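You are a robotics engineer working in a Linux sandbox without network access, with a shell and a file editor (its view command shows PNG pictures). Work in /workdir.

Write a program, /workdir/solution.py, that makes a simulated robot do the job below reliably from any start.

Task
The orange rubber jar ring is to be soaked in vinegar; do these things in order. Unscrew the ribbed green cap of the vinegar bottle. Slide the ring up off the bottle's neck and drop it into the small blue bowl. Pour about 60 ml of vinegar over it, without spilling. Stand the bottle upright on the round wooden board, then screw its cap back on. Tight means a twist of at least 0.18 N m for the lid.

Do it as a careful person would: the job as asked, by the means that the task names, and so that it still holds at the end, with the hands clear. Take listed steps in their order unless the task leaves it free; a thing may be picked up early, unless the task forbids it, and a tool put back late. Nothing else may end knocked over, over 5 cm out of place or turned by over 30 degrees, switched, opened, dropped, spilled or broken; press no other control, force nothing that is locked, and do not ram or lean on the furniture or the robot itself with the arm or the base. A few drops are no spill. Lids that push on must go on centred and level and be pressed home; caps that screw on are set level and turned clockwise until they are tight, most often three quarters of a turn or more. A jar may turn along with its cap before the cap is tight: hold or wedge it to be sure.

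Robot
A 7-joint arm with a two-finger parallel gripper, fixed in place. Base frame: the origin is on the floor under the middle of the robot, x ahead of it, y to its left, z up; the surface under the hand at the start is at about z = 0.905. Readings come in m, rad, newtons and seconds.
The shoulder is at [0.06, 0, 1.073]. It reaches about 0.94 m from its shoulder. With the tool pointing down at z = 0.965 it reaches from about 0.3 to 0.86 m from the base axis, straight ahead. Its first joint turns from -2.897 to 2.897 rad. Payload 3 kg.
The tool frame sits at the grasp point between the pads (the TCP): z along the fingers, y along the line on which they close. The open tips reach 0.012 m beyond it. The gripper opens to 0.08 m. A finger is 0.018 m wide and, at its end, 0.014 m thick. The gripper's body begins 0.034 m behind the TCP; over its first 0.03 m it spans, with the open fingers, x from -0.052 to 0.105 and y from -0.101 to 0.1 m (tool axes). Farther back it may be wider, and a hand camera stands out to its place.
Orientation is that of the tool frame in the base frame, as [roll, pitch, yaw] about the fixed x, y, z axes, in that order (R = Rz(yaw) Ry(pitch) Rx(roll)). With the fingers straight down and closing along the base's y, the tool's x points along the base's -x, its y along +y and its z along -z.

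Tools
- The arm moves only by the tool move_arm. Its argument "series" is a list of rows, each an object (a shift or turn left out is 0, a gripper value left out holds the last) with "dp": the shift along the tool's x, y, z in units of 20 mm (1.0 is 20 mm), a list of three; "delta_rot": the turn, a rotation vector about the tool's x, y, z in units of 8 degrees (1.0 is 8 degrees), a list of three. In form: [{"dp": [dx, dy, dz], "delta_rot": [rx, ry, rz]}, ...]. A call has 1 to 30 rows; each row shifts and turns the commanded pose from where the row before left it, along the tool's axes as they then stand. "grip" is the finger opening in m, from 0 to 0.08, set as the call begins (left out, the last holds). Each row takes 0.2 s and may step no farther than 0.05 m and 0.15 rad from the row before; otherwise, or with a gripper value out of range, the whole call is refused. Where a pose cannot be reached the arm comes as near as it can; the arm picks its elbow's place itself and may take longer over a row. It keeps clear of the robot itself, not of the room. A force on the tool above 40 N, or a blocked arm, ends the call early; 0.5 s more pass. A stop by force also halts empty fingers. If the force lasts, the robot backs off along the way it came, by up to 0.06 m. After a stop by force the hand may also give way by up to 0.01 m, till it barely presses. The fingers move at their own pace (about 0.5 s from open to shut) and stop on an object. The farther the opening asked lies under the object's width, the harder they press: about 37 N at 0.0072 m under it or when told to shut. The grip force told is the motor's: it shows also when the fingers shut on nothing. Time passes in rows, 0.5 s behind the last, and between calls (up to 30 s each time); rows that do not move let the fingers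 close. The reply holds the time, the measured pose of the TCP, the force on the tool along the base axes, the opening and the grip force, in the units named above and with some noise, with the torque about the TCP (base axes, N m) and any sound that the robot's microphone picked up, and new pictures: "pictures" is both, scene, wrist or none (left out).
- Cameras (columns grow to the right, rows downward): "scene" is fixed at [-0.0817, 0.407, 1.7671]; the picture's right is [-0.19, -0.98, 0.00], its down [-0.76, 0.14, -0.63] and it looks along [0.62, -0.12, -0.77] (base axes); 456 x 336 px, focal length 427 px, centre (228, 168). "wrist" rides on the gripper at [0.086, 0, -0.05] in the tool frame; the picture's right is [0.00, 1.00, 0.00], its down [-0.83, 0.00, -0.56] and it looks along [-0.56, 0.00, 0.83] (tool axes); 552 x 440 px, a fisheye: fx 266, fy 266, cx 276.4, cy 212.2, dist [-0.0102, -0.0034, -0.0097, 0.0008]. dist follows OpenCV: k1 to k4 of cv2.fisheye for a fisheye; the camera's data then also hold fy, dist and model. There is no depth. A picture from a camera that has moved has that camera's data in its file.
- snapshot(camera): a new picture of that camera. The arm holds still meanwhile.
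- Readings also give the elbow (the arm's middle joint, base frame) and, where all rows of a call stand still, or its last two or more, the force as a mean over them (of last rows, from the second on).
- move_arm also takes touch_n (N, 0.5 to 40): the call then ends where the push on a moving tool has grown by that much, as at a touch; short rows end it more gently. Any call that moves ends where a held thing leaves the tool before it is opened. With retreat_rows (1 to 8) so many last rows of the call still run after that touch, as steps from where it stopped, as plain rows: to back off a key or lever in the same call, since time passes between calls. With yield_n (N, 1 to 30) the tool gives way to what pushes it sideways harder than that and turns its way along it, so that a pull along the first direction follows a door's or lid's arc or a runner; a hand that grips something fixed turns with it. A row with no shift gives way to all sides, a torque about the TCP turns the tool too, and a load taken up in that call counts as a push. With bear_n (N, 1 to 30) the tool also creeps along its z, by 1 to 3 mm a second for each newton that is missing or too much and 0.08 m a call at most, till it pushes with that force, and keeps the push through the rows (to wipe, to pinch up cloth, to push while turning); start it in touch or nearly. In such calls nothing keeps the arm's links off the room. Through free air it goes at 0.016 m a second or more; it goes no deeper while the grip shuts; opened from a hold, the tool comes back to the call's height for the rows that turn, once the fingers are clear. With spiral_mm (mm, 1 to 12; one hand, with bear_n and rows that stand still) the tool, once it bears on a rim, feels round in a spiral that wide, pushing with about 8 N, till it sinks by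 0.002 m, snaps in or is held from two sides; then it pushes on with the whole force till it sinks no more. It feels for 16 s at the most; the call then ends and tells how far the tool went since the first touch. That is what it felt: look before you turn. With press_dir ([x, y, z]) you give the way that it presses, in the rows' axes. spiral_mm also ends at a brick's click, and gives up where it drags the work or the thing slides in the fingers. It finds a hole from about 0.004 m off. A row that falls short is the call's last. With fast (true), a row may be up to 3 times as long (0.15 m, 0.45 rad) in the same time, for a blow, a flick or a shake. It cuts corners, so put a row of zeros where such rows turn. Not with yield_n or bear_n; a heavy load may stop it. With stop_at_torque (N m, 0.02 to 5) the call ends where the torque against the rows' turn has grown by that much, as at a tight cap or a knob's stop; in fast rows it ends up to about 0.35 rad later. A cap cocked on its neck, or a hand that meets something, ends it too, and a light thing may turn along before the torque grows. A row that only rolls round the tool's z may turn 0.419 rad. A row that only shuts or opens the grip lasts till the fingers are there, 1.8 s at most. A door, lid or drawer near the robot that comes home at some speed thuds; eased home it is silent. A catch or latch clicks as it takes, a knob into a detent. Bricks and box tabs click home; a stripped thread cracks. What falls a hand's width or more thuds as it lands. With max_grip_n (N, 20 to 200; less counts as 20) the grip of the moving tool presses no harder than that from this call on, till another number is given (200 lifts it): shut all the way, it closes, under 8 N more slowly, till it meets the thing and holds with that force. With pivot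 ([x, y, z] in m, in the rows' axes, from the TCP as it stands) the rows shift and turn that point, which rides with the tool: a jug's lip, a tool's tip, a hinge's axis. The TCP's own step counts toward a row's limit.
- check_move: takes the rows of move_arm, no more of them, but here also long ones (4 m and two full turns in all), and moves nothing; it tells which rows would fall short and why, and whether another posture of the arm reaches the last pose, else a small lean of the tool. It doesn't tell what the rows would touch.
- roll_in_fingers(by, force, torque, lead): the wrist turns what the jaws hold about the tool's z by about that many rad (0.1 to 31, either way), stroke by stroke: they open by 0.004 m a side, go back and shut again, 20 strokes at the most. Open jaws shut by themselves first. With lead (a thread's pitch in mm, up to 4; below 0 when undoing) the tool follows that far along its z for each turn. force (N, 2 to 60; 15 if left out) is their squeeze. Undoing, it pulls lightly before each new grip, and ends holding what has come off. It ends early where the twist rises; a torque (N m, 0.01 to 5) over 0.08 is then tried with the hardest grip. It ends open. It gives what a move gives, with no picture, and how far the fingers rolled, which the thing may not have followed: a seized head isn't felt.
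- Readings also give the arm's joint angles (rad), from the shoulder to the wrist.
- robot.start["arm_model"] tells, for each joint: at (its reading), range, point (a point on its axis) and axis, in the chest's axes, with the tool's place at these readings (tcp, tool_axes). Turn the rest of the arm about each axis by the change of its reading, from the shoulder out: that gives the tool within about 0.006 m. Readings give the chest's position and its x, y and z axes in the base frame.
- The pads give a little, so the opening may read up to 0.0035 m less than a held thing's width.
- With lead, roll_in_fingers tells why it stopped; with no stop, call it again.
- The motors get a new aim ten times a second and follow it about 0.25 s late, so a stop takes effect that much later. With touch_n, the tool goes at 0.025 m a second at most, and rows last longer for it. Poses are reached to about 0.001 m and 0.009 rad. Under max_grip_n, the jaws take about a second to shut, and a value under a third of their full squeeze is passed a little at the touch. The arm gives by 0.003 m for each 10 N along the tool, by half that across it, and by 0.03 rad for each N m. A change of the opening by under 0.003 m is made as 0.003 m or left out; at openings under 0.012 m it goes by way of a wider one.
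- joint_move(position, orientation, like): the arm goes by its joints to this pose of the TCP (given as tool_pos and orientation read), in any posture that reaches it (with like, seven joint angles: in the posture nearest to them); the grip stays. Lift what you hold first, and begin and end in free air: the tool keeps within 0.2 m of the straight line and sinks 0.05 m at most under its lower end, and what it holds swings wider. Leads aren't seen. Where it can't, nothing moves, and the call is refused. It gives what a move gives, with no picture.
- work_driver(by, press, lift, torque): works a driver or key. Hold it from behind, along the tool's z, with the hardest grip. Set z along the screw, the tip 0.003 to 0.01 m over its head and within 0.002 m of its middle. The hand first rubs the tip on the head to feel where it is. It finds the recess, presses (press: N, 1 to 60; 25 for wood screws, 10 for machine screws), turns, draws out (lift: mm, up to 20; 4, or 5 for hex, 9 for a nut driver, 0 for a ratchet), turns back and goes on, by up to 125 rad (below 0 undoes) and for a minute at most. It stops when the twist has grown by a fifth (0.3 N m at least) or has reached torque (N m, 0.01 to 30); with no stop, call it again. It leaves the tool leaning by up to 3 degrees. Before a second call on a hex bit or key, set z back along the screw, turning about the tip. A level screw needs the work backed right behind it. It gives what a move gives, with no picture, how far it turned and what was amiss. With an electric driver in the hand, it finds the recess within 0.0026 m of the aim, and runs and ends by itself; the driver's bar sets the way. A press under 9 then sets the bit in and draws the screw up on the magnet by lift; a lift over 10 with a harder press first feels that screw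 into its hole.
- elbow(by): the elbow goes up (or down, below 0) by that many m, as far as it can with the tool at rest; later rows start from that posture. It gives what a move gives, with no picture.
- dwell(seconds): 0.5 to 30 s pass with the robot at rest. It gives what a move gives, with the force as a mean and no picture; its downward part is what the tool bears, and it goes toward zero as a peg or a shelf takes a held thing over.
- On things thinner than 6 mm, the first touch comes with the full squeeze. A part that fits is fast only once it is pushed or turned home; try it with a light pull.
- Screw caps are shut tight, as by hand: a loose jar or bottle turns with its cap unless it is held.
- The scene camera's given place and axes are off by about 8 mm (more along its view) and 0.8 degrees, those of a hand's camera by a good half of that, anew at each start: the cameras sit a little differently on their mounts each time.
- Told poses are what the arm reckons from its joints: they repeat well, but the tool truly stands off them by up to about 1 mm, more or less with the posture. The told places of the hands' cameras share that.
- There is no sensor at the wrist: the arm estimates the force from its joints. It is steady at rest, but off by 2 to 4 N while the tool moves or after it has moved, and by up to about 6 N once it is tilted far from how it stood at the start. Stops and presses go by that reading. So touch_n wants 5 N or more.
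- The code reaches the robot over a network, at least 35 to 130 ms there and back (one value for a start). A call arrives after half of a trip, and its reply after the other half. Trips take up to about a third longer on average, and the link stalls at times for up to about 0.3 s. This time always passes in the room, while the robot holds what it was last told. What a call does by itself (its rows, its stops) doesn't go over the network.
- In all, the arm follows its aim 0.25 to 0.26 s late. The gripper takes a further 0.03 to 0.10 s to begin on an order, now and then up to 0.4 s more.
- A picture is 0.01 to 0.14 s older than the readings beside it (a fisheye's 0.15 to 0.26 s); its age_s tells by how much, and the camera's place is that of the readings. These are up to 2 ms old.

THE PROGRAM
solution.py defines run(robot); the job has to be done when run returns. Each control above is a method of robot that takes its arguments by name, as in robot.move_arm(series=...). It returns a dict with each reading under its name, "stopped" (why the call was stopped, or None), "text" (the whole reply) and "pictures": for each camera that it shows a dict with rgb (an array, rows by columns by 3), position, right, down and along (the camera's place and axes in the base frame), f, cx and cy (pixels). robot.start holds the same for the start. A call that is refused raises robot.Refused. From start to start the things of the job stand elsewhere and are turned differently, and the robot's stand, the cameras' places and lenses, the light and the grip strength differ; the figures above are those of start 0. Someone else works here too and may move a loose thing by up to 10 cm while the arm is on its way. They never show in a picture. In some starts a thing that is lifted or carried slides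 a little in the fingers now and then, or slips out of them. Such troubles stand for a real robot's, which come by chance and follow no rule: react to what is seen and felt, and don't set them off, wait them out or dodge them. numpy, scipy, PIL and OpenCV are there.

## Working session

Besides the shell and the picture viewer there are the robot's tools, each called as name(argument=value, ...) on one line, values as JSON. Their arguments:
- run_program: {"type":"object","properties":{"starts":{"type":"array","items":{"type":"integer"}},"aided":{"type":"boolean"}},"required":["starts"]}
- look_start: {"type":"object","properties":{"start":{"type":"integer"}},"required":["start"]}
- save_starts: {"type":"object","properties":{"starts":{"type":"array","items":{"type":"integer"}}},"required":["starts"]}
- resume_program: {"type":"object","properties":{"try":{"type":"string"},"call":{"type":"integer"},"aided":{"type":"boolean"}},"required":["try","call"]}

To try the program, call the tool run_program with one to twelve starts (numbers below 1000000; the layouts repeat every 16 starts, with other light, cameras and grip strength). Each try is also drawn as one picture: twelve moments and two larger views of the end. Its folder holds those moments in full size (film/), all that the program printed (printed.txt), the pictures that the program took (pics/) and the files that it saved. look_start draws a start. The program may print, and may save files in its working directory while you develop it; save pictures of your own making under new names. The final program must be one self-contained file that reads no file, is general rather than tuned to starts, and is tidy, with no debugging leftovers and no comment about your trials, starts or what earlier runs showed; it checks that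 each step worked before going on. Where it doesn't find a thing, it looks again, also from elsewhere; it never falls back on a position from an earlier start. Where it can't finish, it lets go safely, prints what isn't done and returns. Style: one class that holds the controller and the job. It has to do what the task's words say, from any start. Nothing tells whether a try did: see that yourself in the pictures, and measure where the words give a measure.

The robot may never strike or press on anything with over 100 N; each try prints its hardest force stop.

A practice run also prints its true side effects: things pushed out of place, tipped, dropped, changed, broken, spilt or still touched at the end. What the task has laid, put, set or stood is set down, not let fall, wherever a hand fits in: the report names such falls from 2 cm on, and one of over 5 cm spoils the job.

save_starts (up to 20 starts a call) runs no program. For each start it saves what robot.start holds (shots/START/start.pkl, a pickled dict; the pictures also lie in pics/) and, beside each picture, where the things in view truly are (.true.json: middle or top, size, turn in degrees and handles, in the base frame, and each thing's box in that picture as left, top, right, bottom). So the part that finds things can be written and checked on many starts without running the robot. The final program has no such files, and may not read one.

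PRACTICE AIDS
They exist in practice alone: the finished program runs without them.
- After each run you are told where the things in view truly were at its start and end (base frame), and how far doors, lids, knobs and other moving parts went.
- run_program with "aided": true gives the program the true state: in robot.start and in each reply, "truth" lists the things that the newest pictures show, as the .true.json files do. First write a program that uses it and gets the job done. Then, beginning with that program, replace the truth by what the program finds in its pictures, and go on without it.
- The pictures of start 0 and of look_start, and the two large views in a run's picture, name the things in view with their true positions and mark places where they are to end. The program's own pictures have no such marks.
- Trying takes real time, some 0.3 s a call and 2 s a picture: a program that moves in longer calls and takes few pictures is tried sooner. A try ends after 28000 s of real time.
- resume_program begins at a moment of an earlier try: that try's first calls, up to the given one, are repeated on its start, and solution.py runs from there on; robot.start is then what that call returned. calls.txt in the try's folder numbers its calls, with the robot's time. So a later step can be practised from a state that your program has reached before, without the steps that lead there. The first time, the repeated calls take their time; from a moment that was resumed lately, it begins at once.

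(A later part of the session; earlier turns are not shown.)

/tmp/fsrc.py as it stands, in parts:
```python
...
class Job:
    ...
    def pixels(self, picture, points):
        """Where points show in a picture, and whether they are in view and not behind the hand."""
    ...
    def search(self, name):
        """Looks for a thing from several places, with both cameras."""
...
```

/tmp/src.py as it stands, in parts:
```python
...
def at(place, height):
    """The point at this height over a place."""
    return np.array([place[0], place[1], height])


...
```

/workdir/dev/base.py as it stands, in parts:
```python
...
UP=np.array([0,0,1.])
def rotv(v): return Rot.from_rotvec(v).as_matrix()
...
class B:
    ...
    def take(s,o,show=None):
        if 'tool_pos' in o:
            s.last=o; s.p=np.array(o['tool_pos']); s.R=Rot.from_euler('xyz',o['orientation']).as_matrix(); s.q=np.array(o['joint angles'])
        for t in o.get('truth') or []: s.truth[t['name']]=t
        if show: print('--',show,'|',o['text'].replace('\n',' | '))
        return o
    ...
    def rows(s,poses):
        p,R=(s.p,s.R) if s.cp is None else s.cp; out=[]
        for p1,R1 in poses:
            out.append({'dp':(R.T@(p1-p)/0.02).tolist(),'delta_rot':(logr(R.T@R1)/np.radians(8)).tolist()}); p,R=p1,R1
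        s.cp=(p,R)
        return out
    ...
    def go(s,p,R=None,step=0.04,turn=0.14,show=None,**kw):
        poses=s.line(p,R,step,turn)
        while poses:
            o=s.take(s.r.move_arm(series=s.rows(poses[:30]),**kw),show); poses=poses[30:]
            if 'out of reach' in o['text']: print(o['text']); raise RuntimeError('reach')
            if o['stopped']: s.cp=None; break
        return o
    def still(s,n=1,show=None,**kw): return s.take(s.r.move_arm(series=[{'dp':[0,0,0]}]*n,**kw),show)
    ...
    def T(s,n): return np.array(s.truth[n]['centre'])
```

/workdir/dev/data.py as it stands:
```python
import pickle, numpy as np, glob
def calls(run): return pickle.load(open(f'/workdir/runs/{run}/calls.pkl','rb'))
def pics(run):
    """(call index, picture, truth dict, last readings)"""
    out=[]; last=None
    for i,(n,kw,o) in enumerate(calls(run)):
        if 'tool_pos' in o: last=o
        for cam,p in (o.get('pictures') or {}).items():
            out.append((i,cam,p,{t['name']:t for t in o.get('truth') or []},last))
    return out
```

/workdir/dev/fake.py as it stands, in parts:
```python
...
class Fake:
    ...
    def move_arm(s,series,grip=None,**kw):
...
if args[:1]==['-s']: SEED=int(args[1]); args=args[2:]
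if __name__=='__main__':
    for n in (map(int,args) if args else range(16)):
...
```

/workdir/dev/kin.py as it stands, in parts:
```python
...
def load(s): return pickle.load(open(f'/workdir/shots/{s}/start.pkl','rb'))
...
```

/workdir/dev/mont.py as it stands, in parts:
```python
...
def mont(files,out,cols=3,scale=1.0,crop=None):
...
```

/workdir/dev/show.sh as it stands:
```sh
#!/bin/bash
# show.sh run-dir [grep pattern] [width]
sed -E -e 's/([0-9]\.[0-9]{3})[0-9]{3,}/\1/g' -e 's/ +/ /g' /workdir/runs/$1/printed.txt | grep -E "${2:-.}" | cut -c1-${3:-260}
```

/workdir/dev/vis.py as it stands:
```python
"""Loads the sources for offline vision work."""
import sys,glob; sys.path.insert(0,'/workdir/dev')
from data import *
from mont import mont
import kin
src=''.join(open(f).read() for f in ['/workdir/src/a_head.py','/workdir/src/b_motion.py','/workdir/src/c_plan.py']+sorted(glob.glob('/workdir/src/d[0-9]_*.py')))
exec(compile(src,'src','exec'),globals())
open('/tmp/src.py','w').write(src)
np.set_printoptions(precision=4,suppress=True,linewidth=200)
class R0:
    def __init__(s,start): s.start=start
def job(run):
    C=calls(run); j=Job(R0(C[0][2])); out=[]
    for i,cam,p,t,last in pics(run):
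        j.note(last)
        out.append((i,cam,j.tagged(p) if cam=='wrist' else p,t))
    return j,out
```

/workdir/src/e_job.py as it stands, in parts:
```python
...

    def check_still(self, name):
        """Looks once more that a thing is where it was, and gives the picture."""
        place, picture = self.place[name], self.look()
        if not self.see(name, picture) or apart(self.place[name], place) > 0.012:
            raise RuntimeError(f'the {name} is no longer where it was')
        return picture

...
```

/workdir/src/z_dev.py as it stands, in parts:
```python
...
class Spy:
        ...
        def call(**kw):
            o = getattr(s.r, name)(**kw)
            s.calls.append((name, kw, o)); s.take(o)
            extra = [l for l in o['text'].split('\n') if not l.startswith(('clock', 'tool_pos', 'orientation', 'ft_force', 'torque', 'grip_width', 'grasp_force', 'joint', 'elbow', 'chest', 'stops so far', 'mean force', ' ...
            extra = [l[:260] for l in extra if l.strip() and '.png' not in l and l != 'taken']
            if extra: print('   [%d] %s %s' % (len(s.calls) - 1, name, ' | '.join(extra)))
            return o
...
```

```bash
cd /workdir; for d in runs/013_start* runs/014_start* runs/016_start*; do echo "== $d"; grep -E "twist|lean" $d/printed.txt | head -15 | python3 -c "
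import sys,re
out=[]
for l in sys.stdin:
    m=re.search(r'twist ([-\d.]+).*F \[[^]]*, ([-\d.]+)\].* w [\d.]+ ([\d.]+).*con\[([^]]*)\] y(-?\d+) t(\d+) lid\[[^]]*\] y(-?\d+)',l)
    if m: out.append('%d:%s/%s'%(float(m[1]),m[5],m[7])); g=m[3]
    elif 'lean' in l: out.append(l.strip())
print(' '.join(out),'grip',g)
"; done; grep -m1 -h -o "con\[[^]]*\] y[-0-9]*" runs/013_start*/printed.txt runs/014_start*/printed.txt runs/016_start*/printed.txt | tr '\n' ' '
```

```text
== runs/013_start1
== runs/013_start10
== runs/013_start12
== runs/013_start3
== runs/013_start4
== runs/013_start7
== runs/014_start1
== runs/014_start10
== runs/014_start12
== runs/014_start3
== runs/014_start4
== runs/014_start7
== runs/016_start32
lean [  0.   0. 200.] 33:-103/-74 66:-103/-41 100:-103/-7 133:-103/26 166:-102/60 200:-102/93 233:-102/126 266:-102/160 300:-101/-162 333:-101/-129 366:-100/-95 400:-99/-62 grip 29.2
== runs/016_start34
lean [  0.   0. 200.] 33:178/-156 66:178/-122 100:178/-89 133:178/-55 166:179/-22 200:179/12 233:179/46 266:179/79 300:180/112 333:-180/146 366:-179/179 400:-178/-147 lean [ 18. 180. 100.] grip 32.5
== runs/016_start35
lean [ 38.   0. 100.] 33:-162/-155 66:-161/-122 100:-161/-89 133:-160/-55 166:-160/-22 200:-159/11 233:-159/46 266:-158/79 300:-157/111 333:-157/144 366:-156/177 400:-154/-149 grip 26.9
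== runs/016_start38
lean [ 18. 180. 130.] 32:13/41 65:13/73 97:13/106 130:13/138 162:14/172 195:14/-156 227:14/-123 260:14/-90 292:15/-57 325:16/-24 357:16/8 390:17/41 422:45/35 lean [38.  0. 80.] grip 35.0
== runs/016_start39
lean [  0.   0. 200.] 33:134/162 66:134/-165 100:134/-131 133:134/-98 166:135/-65 200:135/-32 233:135/1 266:135/34 300:135/67 333:135/100 366:135/133 400:135/167 lean [ 18. 180. 130.] grip 31.7
== runs/016_start46
lean [  0.   0. 200.] 33:21/54 66:21/87 100:21/121 133:22/154 166:22/-173 200:22/-140 233:22/-108 266:22/-75 300:22/-41 333:22/-8 366:23/25 400:23/59 lean [  0.   0. 200.] 33:10/136 grip 44.1
con[0.547, 0.392, 1.021] y179 con[0.584, 0.641, 1.021] y-169 con[0.291, 0.408, 1.021] y116 con[0.547, 0.622, 1.021] y172 con[0.537, 0.457, 1.021] y174 con[0.622, 0.069, 1.021] y131 con[0.547, 0.392, 1.021] y179 con[0.584, 0.641, 1.021] y-169 con[0.291, 0.408, 1.021] y116 con[0.547, 0.622, 1.021] y172 con[0.537, 0.457, 1.021] y174 con[0.622, 0.069, 1.021] y131 con[0.482, 0.576, 1.021] y-107 con[0.493, 0.317, 1.021] y171 con[0.547, 0.622, 1.021] y172 con[0.491, 0.613, 1.021] y8 con[0.622, 0.069, 1.021] y131 con[0.514, 0.368, 1.021] y21 Traceback (most recent call last):
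  File "<string>", line 8, in <module>
    print(' '.join(out),'grip',g)
                               ^
NameError: name 'g' is not defined
Traceback (most recent call last):
  File "<string>", line 8, in <module>
    print(' '.join(out),'grip',g)
                               ^
NameError: name 'g' is not defined
Traceback (most recent call last):
  File "<string>", line 8, in <module>
    print(' '.join(out),'grip',g)
                               ^
NameError: name 'g' is not defined
Traceback (most recent call last):
  File "<string>", line 8, in <module>
    print(' '.join(out),'grip',g)
                               ^
NameError: name 'g' is not defined
Traceback (most recent call last):
  File "<string>", line 8, in <module>
    print(' '.join(out),'grip',g)
                               ^
NameError: name 'g' is not defined
Traceback (most recent call last):
  File "<string>", line 8, in <module>
    print(' '.join(out),'grip',g)
                               ^
NameError: name 'g' is not defined
Traceback (most recent call last):
  File "<string>", line 8, in <module>
    print(' '.join(out),'grip',g)
                               ^
NameError: name 'g' is not defined
Traceback (most recent call last):
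  File "<string>", line 8, in <module>
    print(' '.join(out),'grip',g)
                               ^
NameError: name 'g' is not defined
Traceback (most recent call last):
  File "<string>", line 8, in <module>
    print(' '.join(out),'grip',g)
                               ^
NameError: name 'g' is not defined
Traceback (most recent call last):
  File "<string>", line 8, in <module>
    print(' '.join(out),'grip',g)
                               ^
NameError: name 'g' is not defined
Traceback (most recent call last):
  File "<string>", line 8, in <module>
    print(' '.join(out),'grip',g)
                               ^
NameError: name 'g' is not defined
Traceback (most recent call last):
  File "<string>", line 8, in <module>
    print(' '.join(out),'grip',g)
                               ^
NameError: name 'g' is not defined
```

```bash
cd /workdir; grep -h -m3 -E "bear|turn|twist" runs/013_start3/printed.txt | cut -c1-250; for d in runs/013_start* runs/014_start*; do echo -n "$d "; grep -o "con\[[^]]*\] y[-0-9]*" $d/printed.txt | head -14 | sed 's/.*y//' | tr '\n' ' '; echo; done; dev/show.sh 016_start35 '.' 230 | sed -n 8,22p; sed -n 26,34p runs/016_start35/calls.txt
```

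```text
    return inner(self, *a, **k)
    return self.note(self.robot.snapshot(camera='wrist'))['pictures']['wrist']
runs/013_start1 179 
runs/013_start10 -169 
runs/013_start12 116 
runs/013_start3 172 
runs/013_start4 174 
runs/013_start7 131 
runs/014_start1 179 179 179 180 180 180 180 180 180 180 180 180 180 180 
runs/014_start10 -169 -169 -140 -135 -135 -135 -134 -134 -133 -133 -133 -132 -132 -131 
runs/014_start12 116 116 120 120 121 121 121 121 121 121 121 121 121 121 
runs/014_start3 172 172 -155 -110 -30 49 128 -177 -148 -105 -25 55 134 -171 
runs/014_start4 174 174 177 177 177 177 177 177 177 177 177 177 177 177 
runs/014_start7 131 131 134 135 135 135 135 135 135 135 135 135 135 135 
[18] 28.2s >> unscrew [ 0.6 -0.02 0.02 1.63 0.49 1.73 -1.92] | p [0.4141 0.3812 1.2645] F [-1.4, -0.8, 1.7] w 0.08 0.1 con[0.547, 0.622, 1.021] y172 t0 lid[0.547, 0.622, 1.132] y172 t0 rub[0.547, 0.622, 1.077] y172 t0
 lean [ 38. 0. 100.]
 [23] spot bottle n1 reach 0.015 score 2.39 err [ 0.3 -0. ] [0.5473 0.622 0.9055]
 sight bottle [0.8 0.1]
 [25] spot bottle n1 reach 0.015 score 2.38 err [-0.5 0. ] [0.5465 0.622 0.9055]
 sight bottle [-0.2 -0.2]
 aimed bottle [ 0.3 -0.6]
[31] 55.5s twist 33.333 0.084 [-0.0033 0.0003 -0.0003] | p [0.544 0.6217 1.1407] F [-4.8, 0.4, 29.8] w 0.0308 27.2 con[0.544, 0.621, 1.021] y-162 t0 lid[0.544, 0.621, 1.133] y-155 t0 rub[0.544, 0.621, 1.078] y-162 t0
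[32] 57.2s twist 66.667 0.052 [-0.0029 0.0008 0.0002] | p [0.5444 0.6222 1.1412] F [-7.1, 0.3, 29.5] w 0.0308 26.7 con[0.544, 0.621, 1.022] y-161 t0 lid[0.544, 0.621, 1.133] y-122 t0 rub[0.544, 0.621, 1.078] y-161 t0
[33] 59.1s twist 100.0 0.295 [ 0.0005 -0. 0.001 ] | p [0.5478 0.6214 1.142 ] F [-7.9, 2.3, 31.2] w 0.0308 27.0 con[0.546, 0.62, 1.022] y-161 t1 lid[0.548, 0.62, 1.134] y-89 t1 rub[0.547, 0.62, 1.078] y-161 t1
[40] 70.8s twist 133.333 0.094 [-0.0026 0.0008 0.0017] | p [0.5471 0.622 1.1427] F [0.9, 3.1, 30.7] w 0.0306 27.3 con[0.543, 0.62, 1.022] y-160 t1 lid[0.542, 0.619, 1.134] y-55 t1 rub[0.542, 0.62, 1.078] y-160 t1
[41] 72.6s twist 166.667 0.013 [-0.0023 0.0006 0.0019] | p [0.5474 0.6218 1.1429] F [-2.4, 5.0, 31.4] w 0.0306 27.0 con[0.544, 0.619, 1.022] y-160 t1 lid[0.544, 0.616, 1.134] y-22 t1 rub[0.544, 0.618, 1.078] y-160 t1
[42] 74.3s twist 200.0 0.207 [ 0.0002 -0.0004 0.0023] | p [0.5499 0.6208 1.1433] F [-5.1, 3.5, 30.7] w 0.0306 26.3 con[0.547, 0.618, 1.022] y-159 t2 lid[0.55, 0.614, 1.135] y11 t2 rub[0.549, 0.616, 1.078] y-159 t2
[50] 86.7s twist 233.333 -0.043 [-0.0026 0.0008 0.0025] | p [0.5497 0.6209 1.1435] F [-0.4, 5.2, 30.5] w 0.0306 26.9 con[0.543, 0.62, 1.022] y-159 t1 lid[0.542, 0.617, 1.135] y46 t1 rub[0.542, 0.618, 1.078] y-159 t1
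[51] 88.5s twist 266.667 0.222 [-0.002 0.0011 0.0025] | p [0.5503 0.6212 1.1435] F [-3.5, 4.7, 29.9] w 0.0306 27.4 con[0.544, 0.618, 1.022] y-158 t2 lid[0.545, 0.614, 1.136] y79 t2 rub[0.545, 0.616, 1.078] y-158 t2
26 48.9 s move_arm
27 49.8 s move_arm
28 50.8 s move_arm
29 51.6 s move_arm
30 52.7 s move_arm
31 55.5 s move_arm
32 57.2 s move_arm
33 59.1 s move_arm
34 61.0 s move_arm
```

```bash
cd /workdir; cat > dev/resume.py <<'EOF'


def resumed(robot, run, call):
    """A Job in the state of an earlier try at this call."""
    import pickle
    calls = pickle.load(open(f'/workdir/runs/{run}/calls.pkl', 'rb')); notes = pickle.load(open(f'/workdir/runs/{run}/notes.pkl', 'rb'))
    now = robot.start
    robot.start = dict(calls[0][2], **{k: v for k, v in now.items() if k != 'pictures'})
    for _, _, o in calls[:call + 1]: robot.take(o)
    job = Job(robot)
    n = [n for n in notes if n['call'] <= call][-1]
    job.mount, job.table, job.place, job.worn, job.held, job.wood, job.poured = n['mount'], n['table'], n['place'], n['worn'], n['held'], n['wood'], n['poured']
    return job
EOF
cat > dev/e13.py <<'EOF'
def run(robot):
    b=B(robot)
    b.still(1,pictures='wrist')
    def st(tag):
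        o=b.last; T=b.truth
        print(tag,b.p,'F',o['ft_force'],'T',o['torque'],[(T[n]['centre'],T[n]['yaw'],T[n]['tilt']) for n in('condiment bottle','lid')],(o['stopped'] or '')[:50],flush=True)
    c,R=b.p.copy(),b.R.copy(); b.cp=(c,R)
    def bear(n,ang=0,wait=0,aside=np.zeros(3)):
        p,r=b.cp; k=int(np.ceil(abs(ang)/6))
        poses=[(p+aside*(i+1)/wait,r) for i in range(wait)]+[(p+aside*(wait>0),rotv(UP*np.radians(ang)*(i+1)/k)@r) for i in range(k)]
        b.take(robot.move_arm(series=b.rows(poses),bear_n=n,press_dir=(-r.T@UP).tolist()))
    st('start')
    for n in (20,25):
        bear(n,wait=8); st('press %d'%n)
        bear(n,wait=4,aside=(c-b.p)*[1,1,0]); st('centred')
        bear(n,12); st('turned')
        bear(n,-12); st('back')
    bear(30,wait=8); st('press 30')
    bear(30,wait=4,aside=(c-b.p)*[1,1,0]); st('centred')
    p,r=b.cp
    b.go(p-0.0015*UP,r); st('more')
    for k in range(3):
        p,r=b.cp if b.cp else (b.p,b.R)
        b.go(p,rotv(UP*np.radians(12))@r,turn=0.1); st('turned')
EOF
cat dev/base.py dev/e13.py > solution.py
```

```text
(no output)
```

resume_program(try="016_start35", call=30, aided=true)

```text
start 35: the program ran to its end; ended at 73 s after 15 calls; force stops 0; side effects: vinegar bottle/cap is still touched; picture: runs/023_start35/film.png
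truly, at the start (base frame, m): condiment bottle middle [0.547, 0.622, 1.021], turned 172.0 degrees; rubber jar seal middle [0.547, 0.622, 1.077], turned 172.0 degrees; small bowl middle [0.397, 0.52, 0.938], turned -109.0 degrees; round cheese board middle [0.751, 0.421, 0.912], turned 7.0 degrees
truly, at the end (base frame, m): condiment bottle middle [0.544, 0.623, 1.022], turned -175.0 degrees; rubber jar seal middle [0.544, 0.622, 1.078], turned -175.0 degrees; small bowl middle [0.397, 0.52, 0.938], turned -109.0 degrees; round cheese board middle [0.751, 0.421, 0.912], turned 7.0 degrees; lid middle [0.544, 0.622, 1.133], turned -152.0 degrees; garden magazine middle [0.468, 1.0, 0.912], turned -43.0 degrees
start [0.5473 0.6217 1.1412] F [-1.2, 0.6, -1.6] T [0.04, -0.27, 0.11] [([0.547, 0.622, 1.022], 172.0, 0), ([0.547, 0.621, 1.133], 172.0, 0)] 
press 20 [0.5463 0.6215 1.1413] F [-0.5, 1.3, 18.6] T [0.02, -0.29, 0.18] [([0.547, 0.622, 1.022], 172.0, 0), ([0.546, 0.621, 1.133], 172.0, 0)] 
centred [0.5467 0.6216 1.1413] F [-0.9, 2.5, 20.5] T [-0.06, -0.21, 0.1] [([0.547, 0.622, 1.022], 172.0, 0), ([0.547, 0.621, 1.133], 172.0, 0)] 
turned [0.5453 0.6218 1.1413] F [-5.2, 0.4, 17.9] T [-0.16, -0.27, -0.1] [([0.545, 0.621, 1.021], -176.0, 0), ([0.545, 0.621, 1.132], -176.0, 0)] 
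back [0.5472 0.6212 1.1409] F [-2.9, -1.9, 20.9] T [-0.26, -0.26, 0.31] [([0.547, 0.621, 1.021], 173.0, 0), ([0.547, 0.621, 1.132], 173.0, 0)] 
press 25 [0.5471 0.6208 1.1409] F [-1.8, 1.2, 24.0] T [-0.26, -0.53, 0.14] [([0.547, 0.62, 1.021], 173.0, 0), ([0.547, 0.62, 1.132], 173.0, 0)] 
centred [0.5473 0.6212 1.1409] F [-4.0, -1.5, 25.3] T [-0.22, -0.47, 0.15] [([0.547, 0.621, 1.021], 173.0, 0), ([0.547, 0.621, 1.132], 173.0, 0)] 
turned [0.5455 0.6226 1.1412] F [-1.9, 1.6, 26.3] T [0.02, -0.33, -0.17] [([0.546, 0.622, 1.021], -177.0, 0), ([0.546, 0.622, 1.132], -176.0, 0)] 
back [0.5475 0.6222 1.141 ] F [-1.9, -2.6, 23.2] T [0.09, -0.38, 0.47] [([0.548, 0.622, 1.021], 173.0, 0), ([0.548, 0.622, 1.132], 173.0, 0)] 
press 30 [0.5474 0.6221 1.141 ] F [-1.4, -1.4, 29.8] T [0.23, -0.35, 0.22] [([0.548, 0.622, 1.021], 173.0, 0), ([0.547, 0.622, 1.132], 173.0, 0)] 
centred [0.5467 0.6216 1.141 ] F [0.4, 0.8, 30.9] T [0.26, -0.35, 0.2] [([0.547, 0.622, 1.022], 173.0, 0), ([0.547, 0.621, 1.132], 173.0, 0)] 
more [0.547  0.6217 1.1409] F [-0.2, 1.6, 32.1] T [0.24, -0.33, 0.17] [([0.547, 0.622, 1.021], 173.0, 0), ([0.547, 0.621, 1.132], 173.0, 0)] 
turned [0.5442 0.6231 1.1406] F [-0.5, 2.6, 32.5] T [-0.02, -0.24, -0.12] [([0.545, 0.623, 1.022], -178.0, 0), ([0.544, 0.623, 1.132], -176.0, 0)] 
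turned [0.5438 0.6231 1.1408] F [-4.6, 2.0, 33.2] T [0.04, -0.39, -0.31] [([0.544, 0.623, 1.021], -175.0, 0), ([0.544, 0.623, 1.133], -164.0, 0)] 
turned [0.5434 0.6228 1.1409] F [-1.9, 4.0, 32.8] T [-0.25, -0.26, -0.21] [([0.544, 0.623, 1.022], -175.0, 0), ([0.543, 0.622, 1.133], -152.0, 0)]
```

```bash
cd /workdir; sed -n '/def twist/,/def unscrew/p' runs/014_start3/solution.py; grep -E "con\[" runs/014_start3/printed.txt | head -12 | cut -c1-250;  grep -E "con\[" runs/014_start10/printed.txt | head -6 | cut -c1-250
```

```text
    def twist_paths(self, place, lean, sense):
        """Strokes about the bottle's axis, counter-clockwise for sense 1, each begun from above the cap."""
        tilt, roll, stroke = lean
        centre = place + UP * (CAP_SEAT + self.cap_hold(tilt))
        middles = self.bearing(place) + np.radians(np.arange(-40, 41, 5) if tilt else np.arange(-180, 180, 15))
        paths = []
        for middle in middles:
            rs = [attitude(middle + sense * share * stroke, tilt, roll) for share in np.linspace(-0.5, 0.5, 9)]
            paths.append([(centre + 0.06 * UP - 0.05 * np.sin(tilt) * way(middle - sense * stroke / 2), rs[0]),
                          (centre + 0.03 * UP, rs[0])] + [(centre, r) for r in rs])
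        return paths

    def twist_lean(self, place, sense):
        """The most upright way of holding the cap (tilt, roll, stroke) that the arm has room for."""
        leans = [(tilt * DEG, roll * DEG, stroke * DEG) for tilt, roll, stroke in (
            (0, 0, 200), (10, 180, 140), (18, 180, 130), (18, 180, 100), (30, 0, 100), (38, 0, 100), (38, 0, 80),
            (45, 0, 80), (45, 0, 60), (45, 0, 45))]
        costs = []
        for lean in leans:
            ranked = self.rate(self.twist_paths(place, lean, sense), ('bottle',))
            costs.append(ranked[0][0] if ranked else np.inf)
            if costs[-1] < 1.25:
                break
        if not np.isfinite(min(costs)):
            raise RuntimeError('the cap is out of reach')
        return leans[int(np.argmin(costs))]

    def bear(self, angle, newtons, row, wait=0, **options):
        """Presses straight down and turns the hand about the upright through the tool point."""
        p, r = self.aim
        count = max(1, int(np.ceil(abs(angle) / row)))
        poses = [(p, r)] * wait + [(p, turn(UP * angle * k / count) @ r) for k in range(1, count + 1)]
        push = -r.T @ self.give(r) @ UP
        before = self.r
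        whole = self.follow(poses, bear_n=newtons, press_dir=(push / np.linalg.norm(push)).tolist(), **options)
        return angle if whole else unturn(self.r @ before.T)[2]

    def twist_felt(self):
        """The torque on the hand about the upright, from the one joint that measures it well."""
        return float(np.dot(self.reply['torque'], self.r[:, 2]) / self.r[2, 2])

    def new_grip(self, centre, r):
        """Lets go of the cap, swings back to the start of the stroke and takes the cap again."""
        self.go(self.p, grip=CAP_R * 2 + 0.02)
        angle = np.arctan2(*(r @ self.aim[1].T)[[1, 0], 0])
        return angle

    def swing_back(self, centre, angle, tilt):
        """Lets go of the cap and swings the hand back by angle about the bottle's axis."""
        self.go(self.p, grip=0.054)
        r, count = self.aim[1], int(np.ceil(abs(angle) / (0.14 if tilt else 0.4)))
        self.go(centre)
        self.follow([(centre, turn(UP * angle * k / count) @ r) for k in range(1, count + 1)])
        self.go_exactly(centre)

    def pinch_cap(self):
        if abs(self.grip(0.0) - 2 * CAP_R) > 0.004:
            self.grip(0.08)
            return False
        return True

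    def uncap(self):
        for _ in range(4):
            self.lean = tilt, _, stroke = self.twist_lean(self.bottle, 1)
            _, path = self.come_to('bottle', lambda place: self.twist_paths(place, self.lean, 1), ('bottle',))
            centre = path[2][0]
            self.go(*path[1])
            self.go_exactly(centre)
            free, turned = 0.0, 0.0
            while self.pinch_cap():
                done = 0.0
                while done < stroke - 0.01 and free < 375 * DEG:
                    tight = free < 30 * DEG
                    angle = min(stroke - done, 35 * DEG if tight else 375 * DEG - free + 0.01)
                    self.bear(angle, 30 if tight else 10, (6 if tight or tilt else 16) * DEG, wait=0 if done else 3)
                    done += angle
                    free = free + angle if -self.twist_felt() < 0.22 or not tight else 0.0
                    self.log('unscrew', np.degrees([done, free]), self.twist_felt())
                turned += done
                if free >= 375 * DEG or turned > 1100 * DEG:
                    break
                centre = at(centre, self.p[2])
                self.swing_back(centre, -done, tilt)
            else:
                self.go(*path[0])
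                continue
            self.go(self.p)
            self.go(self.aim[0] + 0.03 * UP, step=0.006)
            if self.bottle_stayed(self.look()):
                self.held = 'cap'
                self.go(self.aim[0] + 0.04 * UP - 0.04 * way(self.bearing(self.p)))
                return
            self.go(self.aim[0] - 0.035 * UP, touch_n=8)
            self.grip(0.08)
            self.go(self.aim[0] + 0.06 * UP)
        raise RuntimeError('the cap did not come off')

    def cap_paths(self, place, lean):
        """Ways down to a cap that lies on the table."""
        tilt, roll, _ = lean
        centre = at(place, self.table + self.cap_hold(tilt))
        return [[(centre + UP * rise, attitude(heading, tilt, roll)) for rise in (0.09, 0.045, 0.0)]
                for heading in self.bearing(place) + np.radians(np.arange(-180, 180, 20))]

    def park_cap(self):
        for spot in self.free_spots():
            paths = self.cap_paths(spot, self.lean)
            index = self.travel(paths, ('table',))
            if index is not None:
                break
        else:
            raise RuntimeError('no free place for the cap')
        self.look()
        down = paths[index][-1][0]
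        self.go(down + 0.012 * UP, step=0.02)
        self.go(down - 0.012 * UP, touch_n=6)
        self.grip(0.06)
        self.held, self.cap = None, at(self.p, self.table)
        self.go(*paths[index][0], grip=0.08)
        self.see('cap', self.look())

    def fetch_cap(self):
        for _ in range(4):
            _, path = self.come_to('cap', lambda place: self.cap_paths(place, self.lean), ('cap', 'table'))
            self.go(*path[1])
            self.go_exactly(*path[2])
            taken = self.pinch_cap()
            self.go(*path[0], step=0.02)
            if taken and self.width > CAP_R:
                self.held, self.cap = 'cap', None
                return
        raise RuntimeError('could not pick up the cap')

    def recap(self):
        self.lean = tilt, _, stroke = self.twist_lean(self.bottle, -1)
        self.fetch_cap()
        _, path = self.come_to('bottle', lambda place: self.twist_paths(place, self.lean, -1), ('bottle',))
        centre = path[2][0]
        self.go_exactly(*path[1])
        self.look()
        self.go_exactly(centre + 0.018 * UP)
        self.go(centre - 0.004 * UP, touch_n=6)
        self.log('seated', self.p - centre)
        self.held = None
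        turned = 0.0
        while True:
            done = 0.0
            while done < stroke - 0.01:
                angle = min(stroke - done, 35 * DEG)
                self.bear(-angle, 10 if turned + done < 130 * DEG else 28, 6 * DEG, wait=0 if done else 3)
                done += angle
                self.look()
                self.log('screw', np.degrees(turned + done), self.twist_felt(), self.p - centre)
            turned += done
            if turned > 470 * DEG:
                break
            self.swing_back(at(centre, self.p[2]), done, tilt)
            self.pinch_cap()
        self.go(self.p, grip=0.08)
        self.go(self.aim[0] + 0.05 * UP - 0.04 * way(self.bearing(self.p)))
        self.look()

    # ------------------------------------------------------------------ the ring

    def side_paths(self, place, height, lift):
        """Level ways in to the bottle's axis at this height and up again, each begun with a look from above."""
        centre = place + UP * height
        paths = []
        for heading in self.side_headings(place):
            back = centre - 0.085 * way(heading)
            stations = (at(back, place[2] + 0.27), at(back, place[2] + 0.2), back, centre - GRASP_BACK * way(heading),
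                        centre + UP * lift / 2, centre + UP * lift)
            paths.append([(p, attitude(heading, 90 * DEG)) for p in stations])
        return paths

    def take_ring(self):
        _, path = self.come_to('bottle', lambda place: self.side_paths(place, RING_SEAT - 0.001, 0.13), ('bottle',))
        self.go(*path[2])
        self.look()
        centre = self.bottle + UP * (RING_SEAT - 0.001)
        self.go_exactly(centre)
        self.grip(0.039)
        self.log('ring gripped')
        for height, step in ((BOTTLE_H - 0.012, 0.01), (BOTTLE_H + 0.012, 0.004), (BOTTLE_H + 0.07, 0.012)):
            for _ in range(3):
                if self.go(self.bottle + UP * height, step=step):
                    break
            self.look()
            self.log('ring up')
        self.held = 'ring'

    def drop_ring(self):
        def paths_at(place):
            return [[(at(place + 0.008 * way(heading), self.table + height), attitude(heading, 45 * DEG))
                     for height in (0.22, 0.15, 0.085)] for heading in np.radians(np.arange(-180, 180, 15))]
        _, path = self.come_to('bowl', paths_at, ('bowl',))
        self.go(*path[2], step=0.025)
        self.grip(0.07)
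        self.held = None
        self.go(*path[0], grip=0.08)
        self.look()
        self.log('ring dropped')

    # ------------------------------------------------------------------ the bottle

    def pour_paths(self, place):
        """Rolls that tip the held bottle's mouth over the bowl, in either sense and from every side."""
        paths = []
        for sense in (1, -1):
            for heading in self.side_headings(place):
                hand = at(place + 0.132 * sense * way(heading + 90 * DEG) - GRASP_BACK * way(heading),
                          self.table + 0.125)
                paths.append([(hand + UP * 0.07 * max(0, 1 - tip / 60), attitude(heading, 90 * DEG, sense * tip * DEG))
                              for tip in (0, 20, 40, 60, 80, 98)])
        return paths

    def stand_paths(self, place):
        """Ways to set the held bottle down at a place and draw the hand away."""
        paths = []
        for heading in self.side_headings(place):
            hand = place + UP * GRASP_H - GRASP_BACK * way(heading)
            back = hand - 0.085 * way(heading)
            paths.append([(p, attitude(heading, 90 * DEG)) for p in (hand + 0.07 * UP, hand, back, back + 0.15 * UP)])
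        return paths

    def board_top(self):
        return self.board + UP * BOARD_H

    def grasp_side(self):
        """The side (1 or -1) from which the hand holds the bottle best all the way: taking, pouring and standing."""
        costs = {1: 0.0, -1: 0.0}
        for paths, meant, held in ((self.side_paths(self.bottle, GRASP_H, 0.08), ('bottle',), None),
                                   (self.pour_paths(self.bowl), ('bowl',), 'bottle'),
                                   (self.stand_paths(self.board_top()), ('board', 'table'), 'bottle')):
            self.held = held
            ranked = self.rate(paths, meant)
            for side in costs:
                costs[side] += min([cost for cost, _, q, _ in ranked if side * q[4] > 0.5], default=100.0)
        self.held = None
        self.log('sides', costs)
        return min(costs, key=costs.get)

    def take_bottle(self):
        side = self.grasp_side()
        def paths_at(place):
            paths = self.side_paths(place, GRASP_H, 0.08)
            return paths[:len(paths) // 2] if side > 0 else paths[len(paths) // 2:]
        _, path = self.come_to('bottle', paths_at, ('bottle',))
        self.go(*path[2])
        self.look()
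        self.go_exactly(*path[3])
        self.grip(0.0)
        self.held = 'bottle'
        self.look()
        self.go(self.aim[0] + 0.08 * UP, step=0.016)
        self.look()
        self.log('bottle up')

    def weigh(self):
        reply = self.note(self.robot.dwell(seconds=0.5))
        return reply['clock'], np.array(reply['mean force'])

    def pour(self):
        index, path = self.come_to_bowl()
        self.follow([pose for a, b in zip(path[:3], path[1:4]) for pose in between(a, b, 0.03, 0.12)])
        self.look()
        hand, r60 = path[3]
        sense = np.sign(unturn(r60.T @ path[4][1])[2])
        tip, rate, last = 60.0, 0.0, None
        while tip < 97:
            tip += 7 if tip < 66 else 3 if rate < 1.0 else 1.5
            self.go(hand, r60 @ turn([0, 0, sense * (tip - 60) * DEG]))
            clock, force = self.weigh()
            first = True
            while True:
                clock2, force2 = self.weigh()
                new = (force2[2] - force[2]) / NEWTON_PER_ML / (clock2 - clock)
                new = new if new > 1.5 or self.poured > 0 else 0.0
                if first and last is not None:
                    self.poured += (clock - last) * (0.35 * rate + 0.65 * new)
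                self.poured += new * (clock2 - clock)
                rate, clock, force, first, last = new, clock2, force2, False, clock2
                self.log('pour', tip, force, round(rate, 1), round(self.poured, 1))
                if self.poured + rate * 1.5 > WANTED_ML or rate < 3.5:
                    break
            if self.poured + rate * 1.5 > WANTED_ML:
                break
        self.go(hand, r60)
        self.poured += rate * 1.0
        self.look()
        self.follow([pose for a, b in zip(path[3:0:-1], path[2::-1]) for pose in between(a, b, 0.03, 0.14)])
        self.look()
        self.log('poured', self.poured)

    def come_to_bowl(self):
        paths = self.pour_paths(self.bowl)
        index = self.travel(paths, ('bowl',))
        if index is None:
            raise RuntimeError('no way to pour into the bowl')
        self.see('bowl', self.look())
        return index, self.pour_paths(self.bowl)[index]

    def stand_bottle(self):
        paths = self.stand_paths(self.board_top())
        index = self.travel(paths, ('board', 'table'))
        if index is None:
            raise RuntimeError('no way to stand the bottle on the board')
        self.see('board', self.look())
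        path = self.stand_paths(self.board_top())[index]
        self.go(path[1][0] + 0.02 * UP, step=0.02)
        self.go(path[1][0] - 0.01 * UP, touch_n=8)
        self.log('stood', self.p - path[1][0])
        self.grip(0.08)
        self.held, self.bottle = None, self.board_top()
        self.go(*path[2], step=0.02)
        self.go(*path[3])
        self.see('bottle', self.look())

    def check_bowl(self):
        paths = [[(at(self.bowl - 0.0 * way(heading), self.table + 0.2), attitude(heading, 30 * DEG))]
                 for heading in np.radians(np.arange(-180, 180, 15))]
        self.travel(paths)
        self.look()

    def work(self):
        self.survey()
        self.uncap()
        self.park_cap()
        self.take_ring()
        self.drop_ring()
        self.take_bottle()
        self.pour()
        self.stand_bottle()
        self.check_bowl()
        self.recap()


def run(robot):
    Job(robot).work()
STEPS='survey uncap park_cap take_ring drop_ring take_bottle pour stand_bottle check_bowl recap'.split()


import pickle, time as _time, traceback
np.set_printoptions(precision=4, suppress=True, linewidth=220)


class Spy:
    def __init__(s, robot):
        s.r, s.start, s.truth, s.calls = robot, robot.start, {}, [('start', {}, robot.start)]
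        s.take(robot.start)

    def take(s, o):
        for t in o.get('truth') or []:
            s.truth[t['name']] = t

    def __getattr__(s, name):
        if name == 'Refused':
            return s.r.Refused
        def call(**kw):
            o = getattr(s.r, name)(**kw)
            s.calls.append((name, kw, o)); s.take(o)
            extra = [l for l in o['text'].split('\n') if not l.startswith(('clock', 'tool_pos', 'orientation', 'ft_force', 'torque', 'grip_width', 'grasp_force', 'joint', 'elbow', 'chest', 'stops so far', 'mean force', 'truth', 'picture'))]
            extra = [l[:260] for l in extra if l.strip() and '.png' not in l and l != 'taken']
            if extra: print('   [%d] %s %s' % (len(s.calls) - 1, name, ' | '.join(extra)))
            return o
        return call


def _log(self, tag, *more):
    o = self.reply
    T = self.robot.truth
    seen = {t['name'] for t in self.robot.calls[-1][2].get('truth') or []}
    tr = ' '.join('%s%s y%d t%d' % (n[:3], T[n]['centre'], T[n]['yaw'], T[n]['tilt']) for n in ('condiment bottle', 'lid', 'rubber jar seal') if n in seen)
    print('[%d] %.1fs %s' % (len(self.robot.calls) - 1, o['clock'], tag), *more, '| p', self.p, 'F', o['ft_force'], 'T', o['torque'], 'w', o['grip_width'], o['grasp_force'], tr, flush=True)


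Job.log = _log


def _wrap(name):
    inner = getattr(Job, name)
    def outer(self, *a, **k):
        self.log('>> ' + name, self.q.round(2))
        return inner(self, *a, **k)
    setattr(Job, name, outer)


for _n in STEPS:
    _wrap(_n)
_run = run


def run(robot):
    spy = Spy(robot)
    try:
        _run(spy)
    except Exception:
        traceback.print_exc()
    finally:
        pickle.dump(spy.calls, open('calls.pkl', 'wb'))
[0] 0.0s >> survey [ 0.01 -0.54  0.04  1.97  0.02  1.72  0.05] | p [0.4229 0.0259 1.317 ] F [0.0, 0.0, 0.0] T [0.0, 0.0, 0.0] w 0.0799 0.1 con[0.547, 0.622, 1.021] y172 t0 rub[0.547, 0.622, 1.077] y172 t0
[9] 8.6s >> uncap [ 0.47  0.11  0.36  1.38 -0.04  1.65 -2.86] | p [0.4638 0.4167 1.2852] F [-1.3, -0.6, -0.9] T [0.15, -0.26, -0.12] w 0.0799 0.0 con[0.547, 0.622, 1.021] y172 t0 lid[0.547, 0.622, 1.132] y172 t0 rub[0.547, 0.622, 1.077] y172 t0
[15] 17.0s unscrew [35. 35.] -0.17372952665000116 | p [0.5492 0.6228 1.1406] F [-2.8, -0.9, 31.8] T [0.02, -0.14, -0.22] w 0.0307 26.8 con[0.549, 0.623, 1.021] y-155 t0 lid[0.55, 0.623, 1.132] y-153 t0 rub[0.549, 0.623, 1.078] y-155 t0
[16] 19.2s unscrew [80. 80.] 0.0004300434607687108 | p [0.5492 0.6189 1.1408] F [0.7, -0.4, 9.2] T [0.2, -0.23, -0.14] w 0.0307 27.1 con[0.549, 0.619, 1.021] y-110 t0 lid[0.549, 0.619, 1.132] y-108 t0 rub[0.549, 0.619, 1.078] y-110 t0
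[23] 30.3s unscrew [ 80. 160.] -0.17397733664776285 | p [0.5475 0.6213 1.1411] F [-0.3, -2.2, 12.0] T [0.03, 0.05, -0.13] w 0.0307 26.8 con[0.549, 0.624, 1.021] y-30 t0 lid[0.549, 0.624, 1.132] y-28 t0 rub[0.549, 0.624, 1.078] y-30 t0
[30] 41.8s unscrew [ 80. 240.] -0.09383662617178642 | p [0.5479 0.6217 1.1411] F [-3.1, -2.4, 9.2] T [0.3, -0.16, -0.16] w 0.0307 27.1 con[0.548, 0.623, 1.022] y49 t0 lid[0.549, 0.623, 1.133] y51 t0 rub[0.548, 0.623, 1.078] y49 t0
[37] 53.5s unscrew [ 80. 320.] -0.07858718516651468 | p [0.5492 0.6209 1.1408] F [-0.4, 0.2, 11.4] T [0.15, -0.26, -0.25] w 0.0307 26.4 con[0.549, 0.622, 1.022] y128 t0 lid[0.549, 0.622, 1.133] y130 t0 rub[0.549, 0.622, 1.078] y128 t0
[44] 63.9s unscrew [ 55.573 375.573] -0.023097541763620538 | p [0.548  0.6214 1.1406] F [-1.6, -0.9, 9.2] T [0.12, -0.17, -0.07] w 0.0307 26.3 con[0.549, 0.624, 1.022] y-177 t0 lid[0.55, 0.624, 1.133] y-175 t0 rub[0.55, 0.624, 1.078] y-177 t0
[56] 78.7s unscrew [35. 35.] -0.21105535239055637 | p [0.5512 0.6222 1.1406] F [-2.4, 0.4, 30.8] T [-0.07, -0.19, -0.34] w 0.031 27.4 con[0.551, 0.622, 1.021] y-148 t0 lid[0.551, 0.622, 1.133] y-141 t0 rub[0.551, 0.622, 1.078] y-148 t0
[57] 80.9s unscrew [80. 80.] -0.016344445322992965 | p [0.5511 0.6187 1.1409] F [-0.8, 0.6, 9.3] T [0.08, -0.14, -0.11] w 0.031 27.0 con[0.551, 0.618, 1.022] y-105 t0 lid[0.551, 0.618, 1.133] y-96 t0 rub[0.551, 0.618, 1.078] y-105 t0
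[64] 91.9s unscrew [ 80. 160.] -0.18753264508470943 | p [0.5496 0.6224 1.1407] F [-3.2, -1.9, 10.0] T [0.23, 0.01, -0.14] w 0.031 27.5 con[0.55, 0.624, 1.022] y-25 t0 lid[0.55, 0.624, 1.133] y-17 t0 rub[0.55, 0.624, 1.078] y-25 t0
[71] 103.6s unscrew [ 80. 240.] 0.07155063033427671 | p [0.5517 0.6218 1.1403] F [0.7, -0.5, 11.0] T [0.11, -0.29, -0.13] w 0.031 27.3 con[0.552, 0.622, 1.021] y55 t0 lid[0.552, 0.622, 1.133] y63 t0 rub[0.552, 0.622, 1.078] y55 t0
[0] 0.0s >> survey [ 0.2  -0.26  0.04  1.65  0.01  1.75  0.23] | p [0.4952 0.109  1.3435] F [0.0, 0.0, 0.0] T [0.0, 0.0, 0.0] w 0.0799 0.1 con[0.584, 0.641, 1.021] y-169 t0 rub[0.584, 0.641, 1.077] y-169 t0
[9] 8.2s >> uncap [ 0.46  0.12  0.4   1.38 -0.04  1.66 -2.86] | p [0.4547 0.4251 1.2855] F [-0.8, -1.5, -0.5] T [0.25, -0.03, -0.03] w 0.0799 0.1 con[0.584, 0.641, 1.021] y-169 t0 lid[0.584, 0.641, 1.132] y-169 t0 rub[0.584, 0.641, 1.077] y-169 t0
[15] 16.5s unscrew [35.  0.] -0.47036481021786 | p [0.5866 0.6413 1.1406] F [-3.0, 1.0, 30.3] T [-0.04, 0.04, -0.48] w 0.0308 29.8 con[0.587, 0.641, 1.022] y-140 t0 lid[0.587, 0.641, 1.133] y-135 t0 rub[0.587, 0.641, 1.078] y-140 t0
[16] 18.3s unscrew [70.  0.] -0.4556927069817579 | p [0.5869 0.6408 1.1411] F [-3.8, -2.1, 30.1] T [0.26, 0.18, -0.19] w 0.0308 30.0 con[0.587, 0.64, 1.022] y-135 t0 lid[0.587, 0.64, 1.133] y-100 t0 rub[0.587, 0.64, 1.078] y-135 t0
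[17] 19.2s unscrew [80.  0.] -0.3853706570733427 | p [0.5868 0.6406 1.1413] F [-5.2, -0.7, 32.2] T [0.12, 0.16, -0.2] w 0.0308 29.6 con[0.587, 0.64, 1.022] y-135 t0 lid[0.588, 0.64, 1.133] y-90 t0 rub[0.587, 0.64, 1.078] y-135 t0
[24] 28.5s unscrew [35.  0.] -0.24841714035392715 | p [0.586  0.6408 1.1415] F [-5.1, -3.5, 30.7] T [0.01, 0.0, -0.24] w 0.0308 29.1 con[0.588, 0.641, 1.022] y-135 t1 lid[0.589, 0.642, 1.133] y-56 t0 rub[0.588, 0.641, 1.078] y-135 t1
```

```bash
cd /workdir; cat > dev/t_vol0.py <<'EOF'
from vis import *
import pickle
def peeks(run):
    j,P=job(run); N=pickle.load(open(f'/workdir/runs/{run}/notes.pkl','rb')); byc={i:(p,t) for i,cam,p,t in P if cam=='wrist'}
    out=[]
    for n in N:
        if 'pour' in n['by'][1:2] and n['by'][0] in('come_to','check_still'):
            out.append((n,)+byc[n['call']])
    return j,out
if __name__=='__main__':
    ims=[]
    for run in('016_start34','016_start38','016_start39','016_start46'):
        j,out=peeks(run); row=[]
        for n,p,t in out:
            j.mount,j.table=n['mount'],n['table']
            u,v,_=j.pixels(p,at(n['place']['bowl'],j.table+0.03)[None]); u,v=int(u[0]),int(v[0])
            im=cv2.copyMakeBorder(p['rgb'][...,::-1].copy(),100,100,100,100,0)[v+100-75:v+100+75,u+100-85:u+100+85]
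            im=cv2.resize(im,None,fx=1.7,fy=1.7,interpolation=cv2.INTER_CUBIC); cv2.putText(im,'%s %.0f'%(run[-2:],n['poured']),(3,14),0,0.5,(0,255,255),1); row.append(im)
        ims+=row+[np.zeros_like(row[0])]*(6-len(row))
    mont(ims,'/tmp/m.png',6)
EOF
cd dev; python3 t_vol0.py; cd ..; for r in 34 39 46; do echo == $r; dev/show.sh 016_start$r ' pour |poured' 60 | awk '{printf "%s %s %s %s %s; ", $2,$4,$5,$6,$7} /poured/{print ""}'; done
```

```text
== 34
134.3s pour [ 1.27 -0.05; 164.2s 66.0 -1211.111 1.837 0.0; 167.3s 68.0 -1207.071 0.0 0.0; 170.3s 70.0 -1183.838 -3.673 0.0; 173.4s 72.0 -1201.01 0.0 0.0; 176.5s 74.0 -1187.879 0.918 0.0; 179.6s 76.0 -1193.939 3.367 0.0; 182.7s 77.0 -1144.444 0.0 8.199; 185.8s 78.0 -1176.768 0.842 10.556; 188.9s 79.0 -1215.152 3.367 12.605; 194.6s 24.057 | p [0.5242; 
201.4s 79.0 -1085.859 24.411 0.0; 202.5s 79.0 -1083.838 1.837 0.0; 205.6s 80.0 -1209.091 2.755 0.0; 208.7s 81.0 -1098.99 5.892 6.612; 214.2s 51.562 | p [0.5245; 
221.2s 81.0 -1294.949 -7.576 0.0; 222.3s 81.0 -1291.919 2.755 0.0; 225.3s 82.0 -1230.303 2.755 4.821; 230.9s 66.851 | p [0.5244; 
== 39
128.4s pour [ 0.3 0.24; 152.8s 66.0 -1189.899 3.673 0.0; 153.8s 66.0 -1188.889 1.01 6.428; 156.6s 67.0 -1236.364 3.03 7.438; 161.4s 17.074 | p [0.5345; 
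167.5s 67.0 -1181.818 17.172 0.0; 168.6s 67.0 -1181.818 0.0 0.0; 171.5s 68.0 -1120.202 4.04 0.0; 176.3s 29.337 | p [0.535; 
182.3s 68.0 -1217.172 0.0 0.0; 185.1s 69.0 -1262.626 4.04 0.0; 186.2s 69.0 -1262.626 0.0 8.768; 189.1s 70.0 -1211.111 0.0 8.768; 191.9s 71.0 -1160.606 1.01 8.768; 194.8s 72.0 -1107.071 4.591 10.96; 199.8s 55.028 | p [0.5344; 
== 46
122.8s pour [ 0.57 0.47; 148.8s 66.0 -768.687 2.755 0.0; 151.6s 67.0 -736.364 1.837 4.821; 154.4s 68.0 -779.798 2.02 10.51; 159.4s 17.667 | p [0.383; 
165.4s 68.0 -781.818 -11.019 0.0; 166.4s 68.0 -780.808 1.01 0.0; 169.2s 69.0 -808.081 0.0 0.0; 172.1s 70.0 -808.081 0.918 0.0; 174.9s 71.0 -700.0 0.0 0.0; 177.7s 72.0 -670.707 6.061 0.0; 182.7s 35.667 | p [0.3837; 
188.9s 72.0 -731.313 -1.837 0.0; 191.7s 73.0 -693.939 -1.01 0.0; 194.5s 74.0 -731.313 -2.02 0.0; 197.4s 75.0 -743.434 0.918 0.0; 200.2s 76.0 -632.323 1.837 0.0; 203.0s 77.0 -783.838 -3.03 0.0; 205.8s 78.0 -733.333 2.02 0.0; 208.7s 79.0 -769.697 0.0 0.0; 211.5s 80.0 -730.303 -1.01 0.0; 214.3s 81.0 -844.444 -3.03 0.0; 217.2s 82.0 -753.535 0.918 0.0; 220.0s 83.0 -719.192 4.591 0.0; 225.2s 49.464 | p [0.3839; 
231.5s 83.0 -685.859 -18.182 0.0; 232.6s 83.0 -683.838 1.837 0.0; 235.4s 84.0 -676.768 3.03 0.0; 238.2s 85.0 -687.879 6.061 6.576; 243.8s 75.949 | p [0.3847; 
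```

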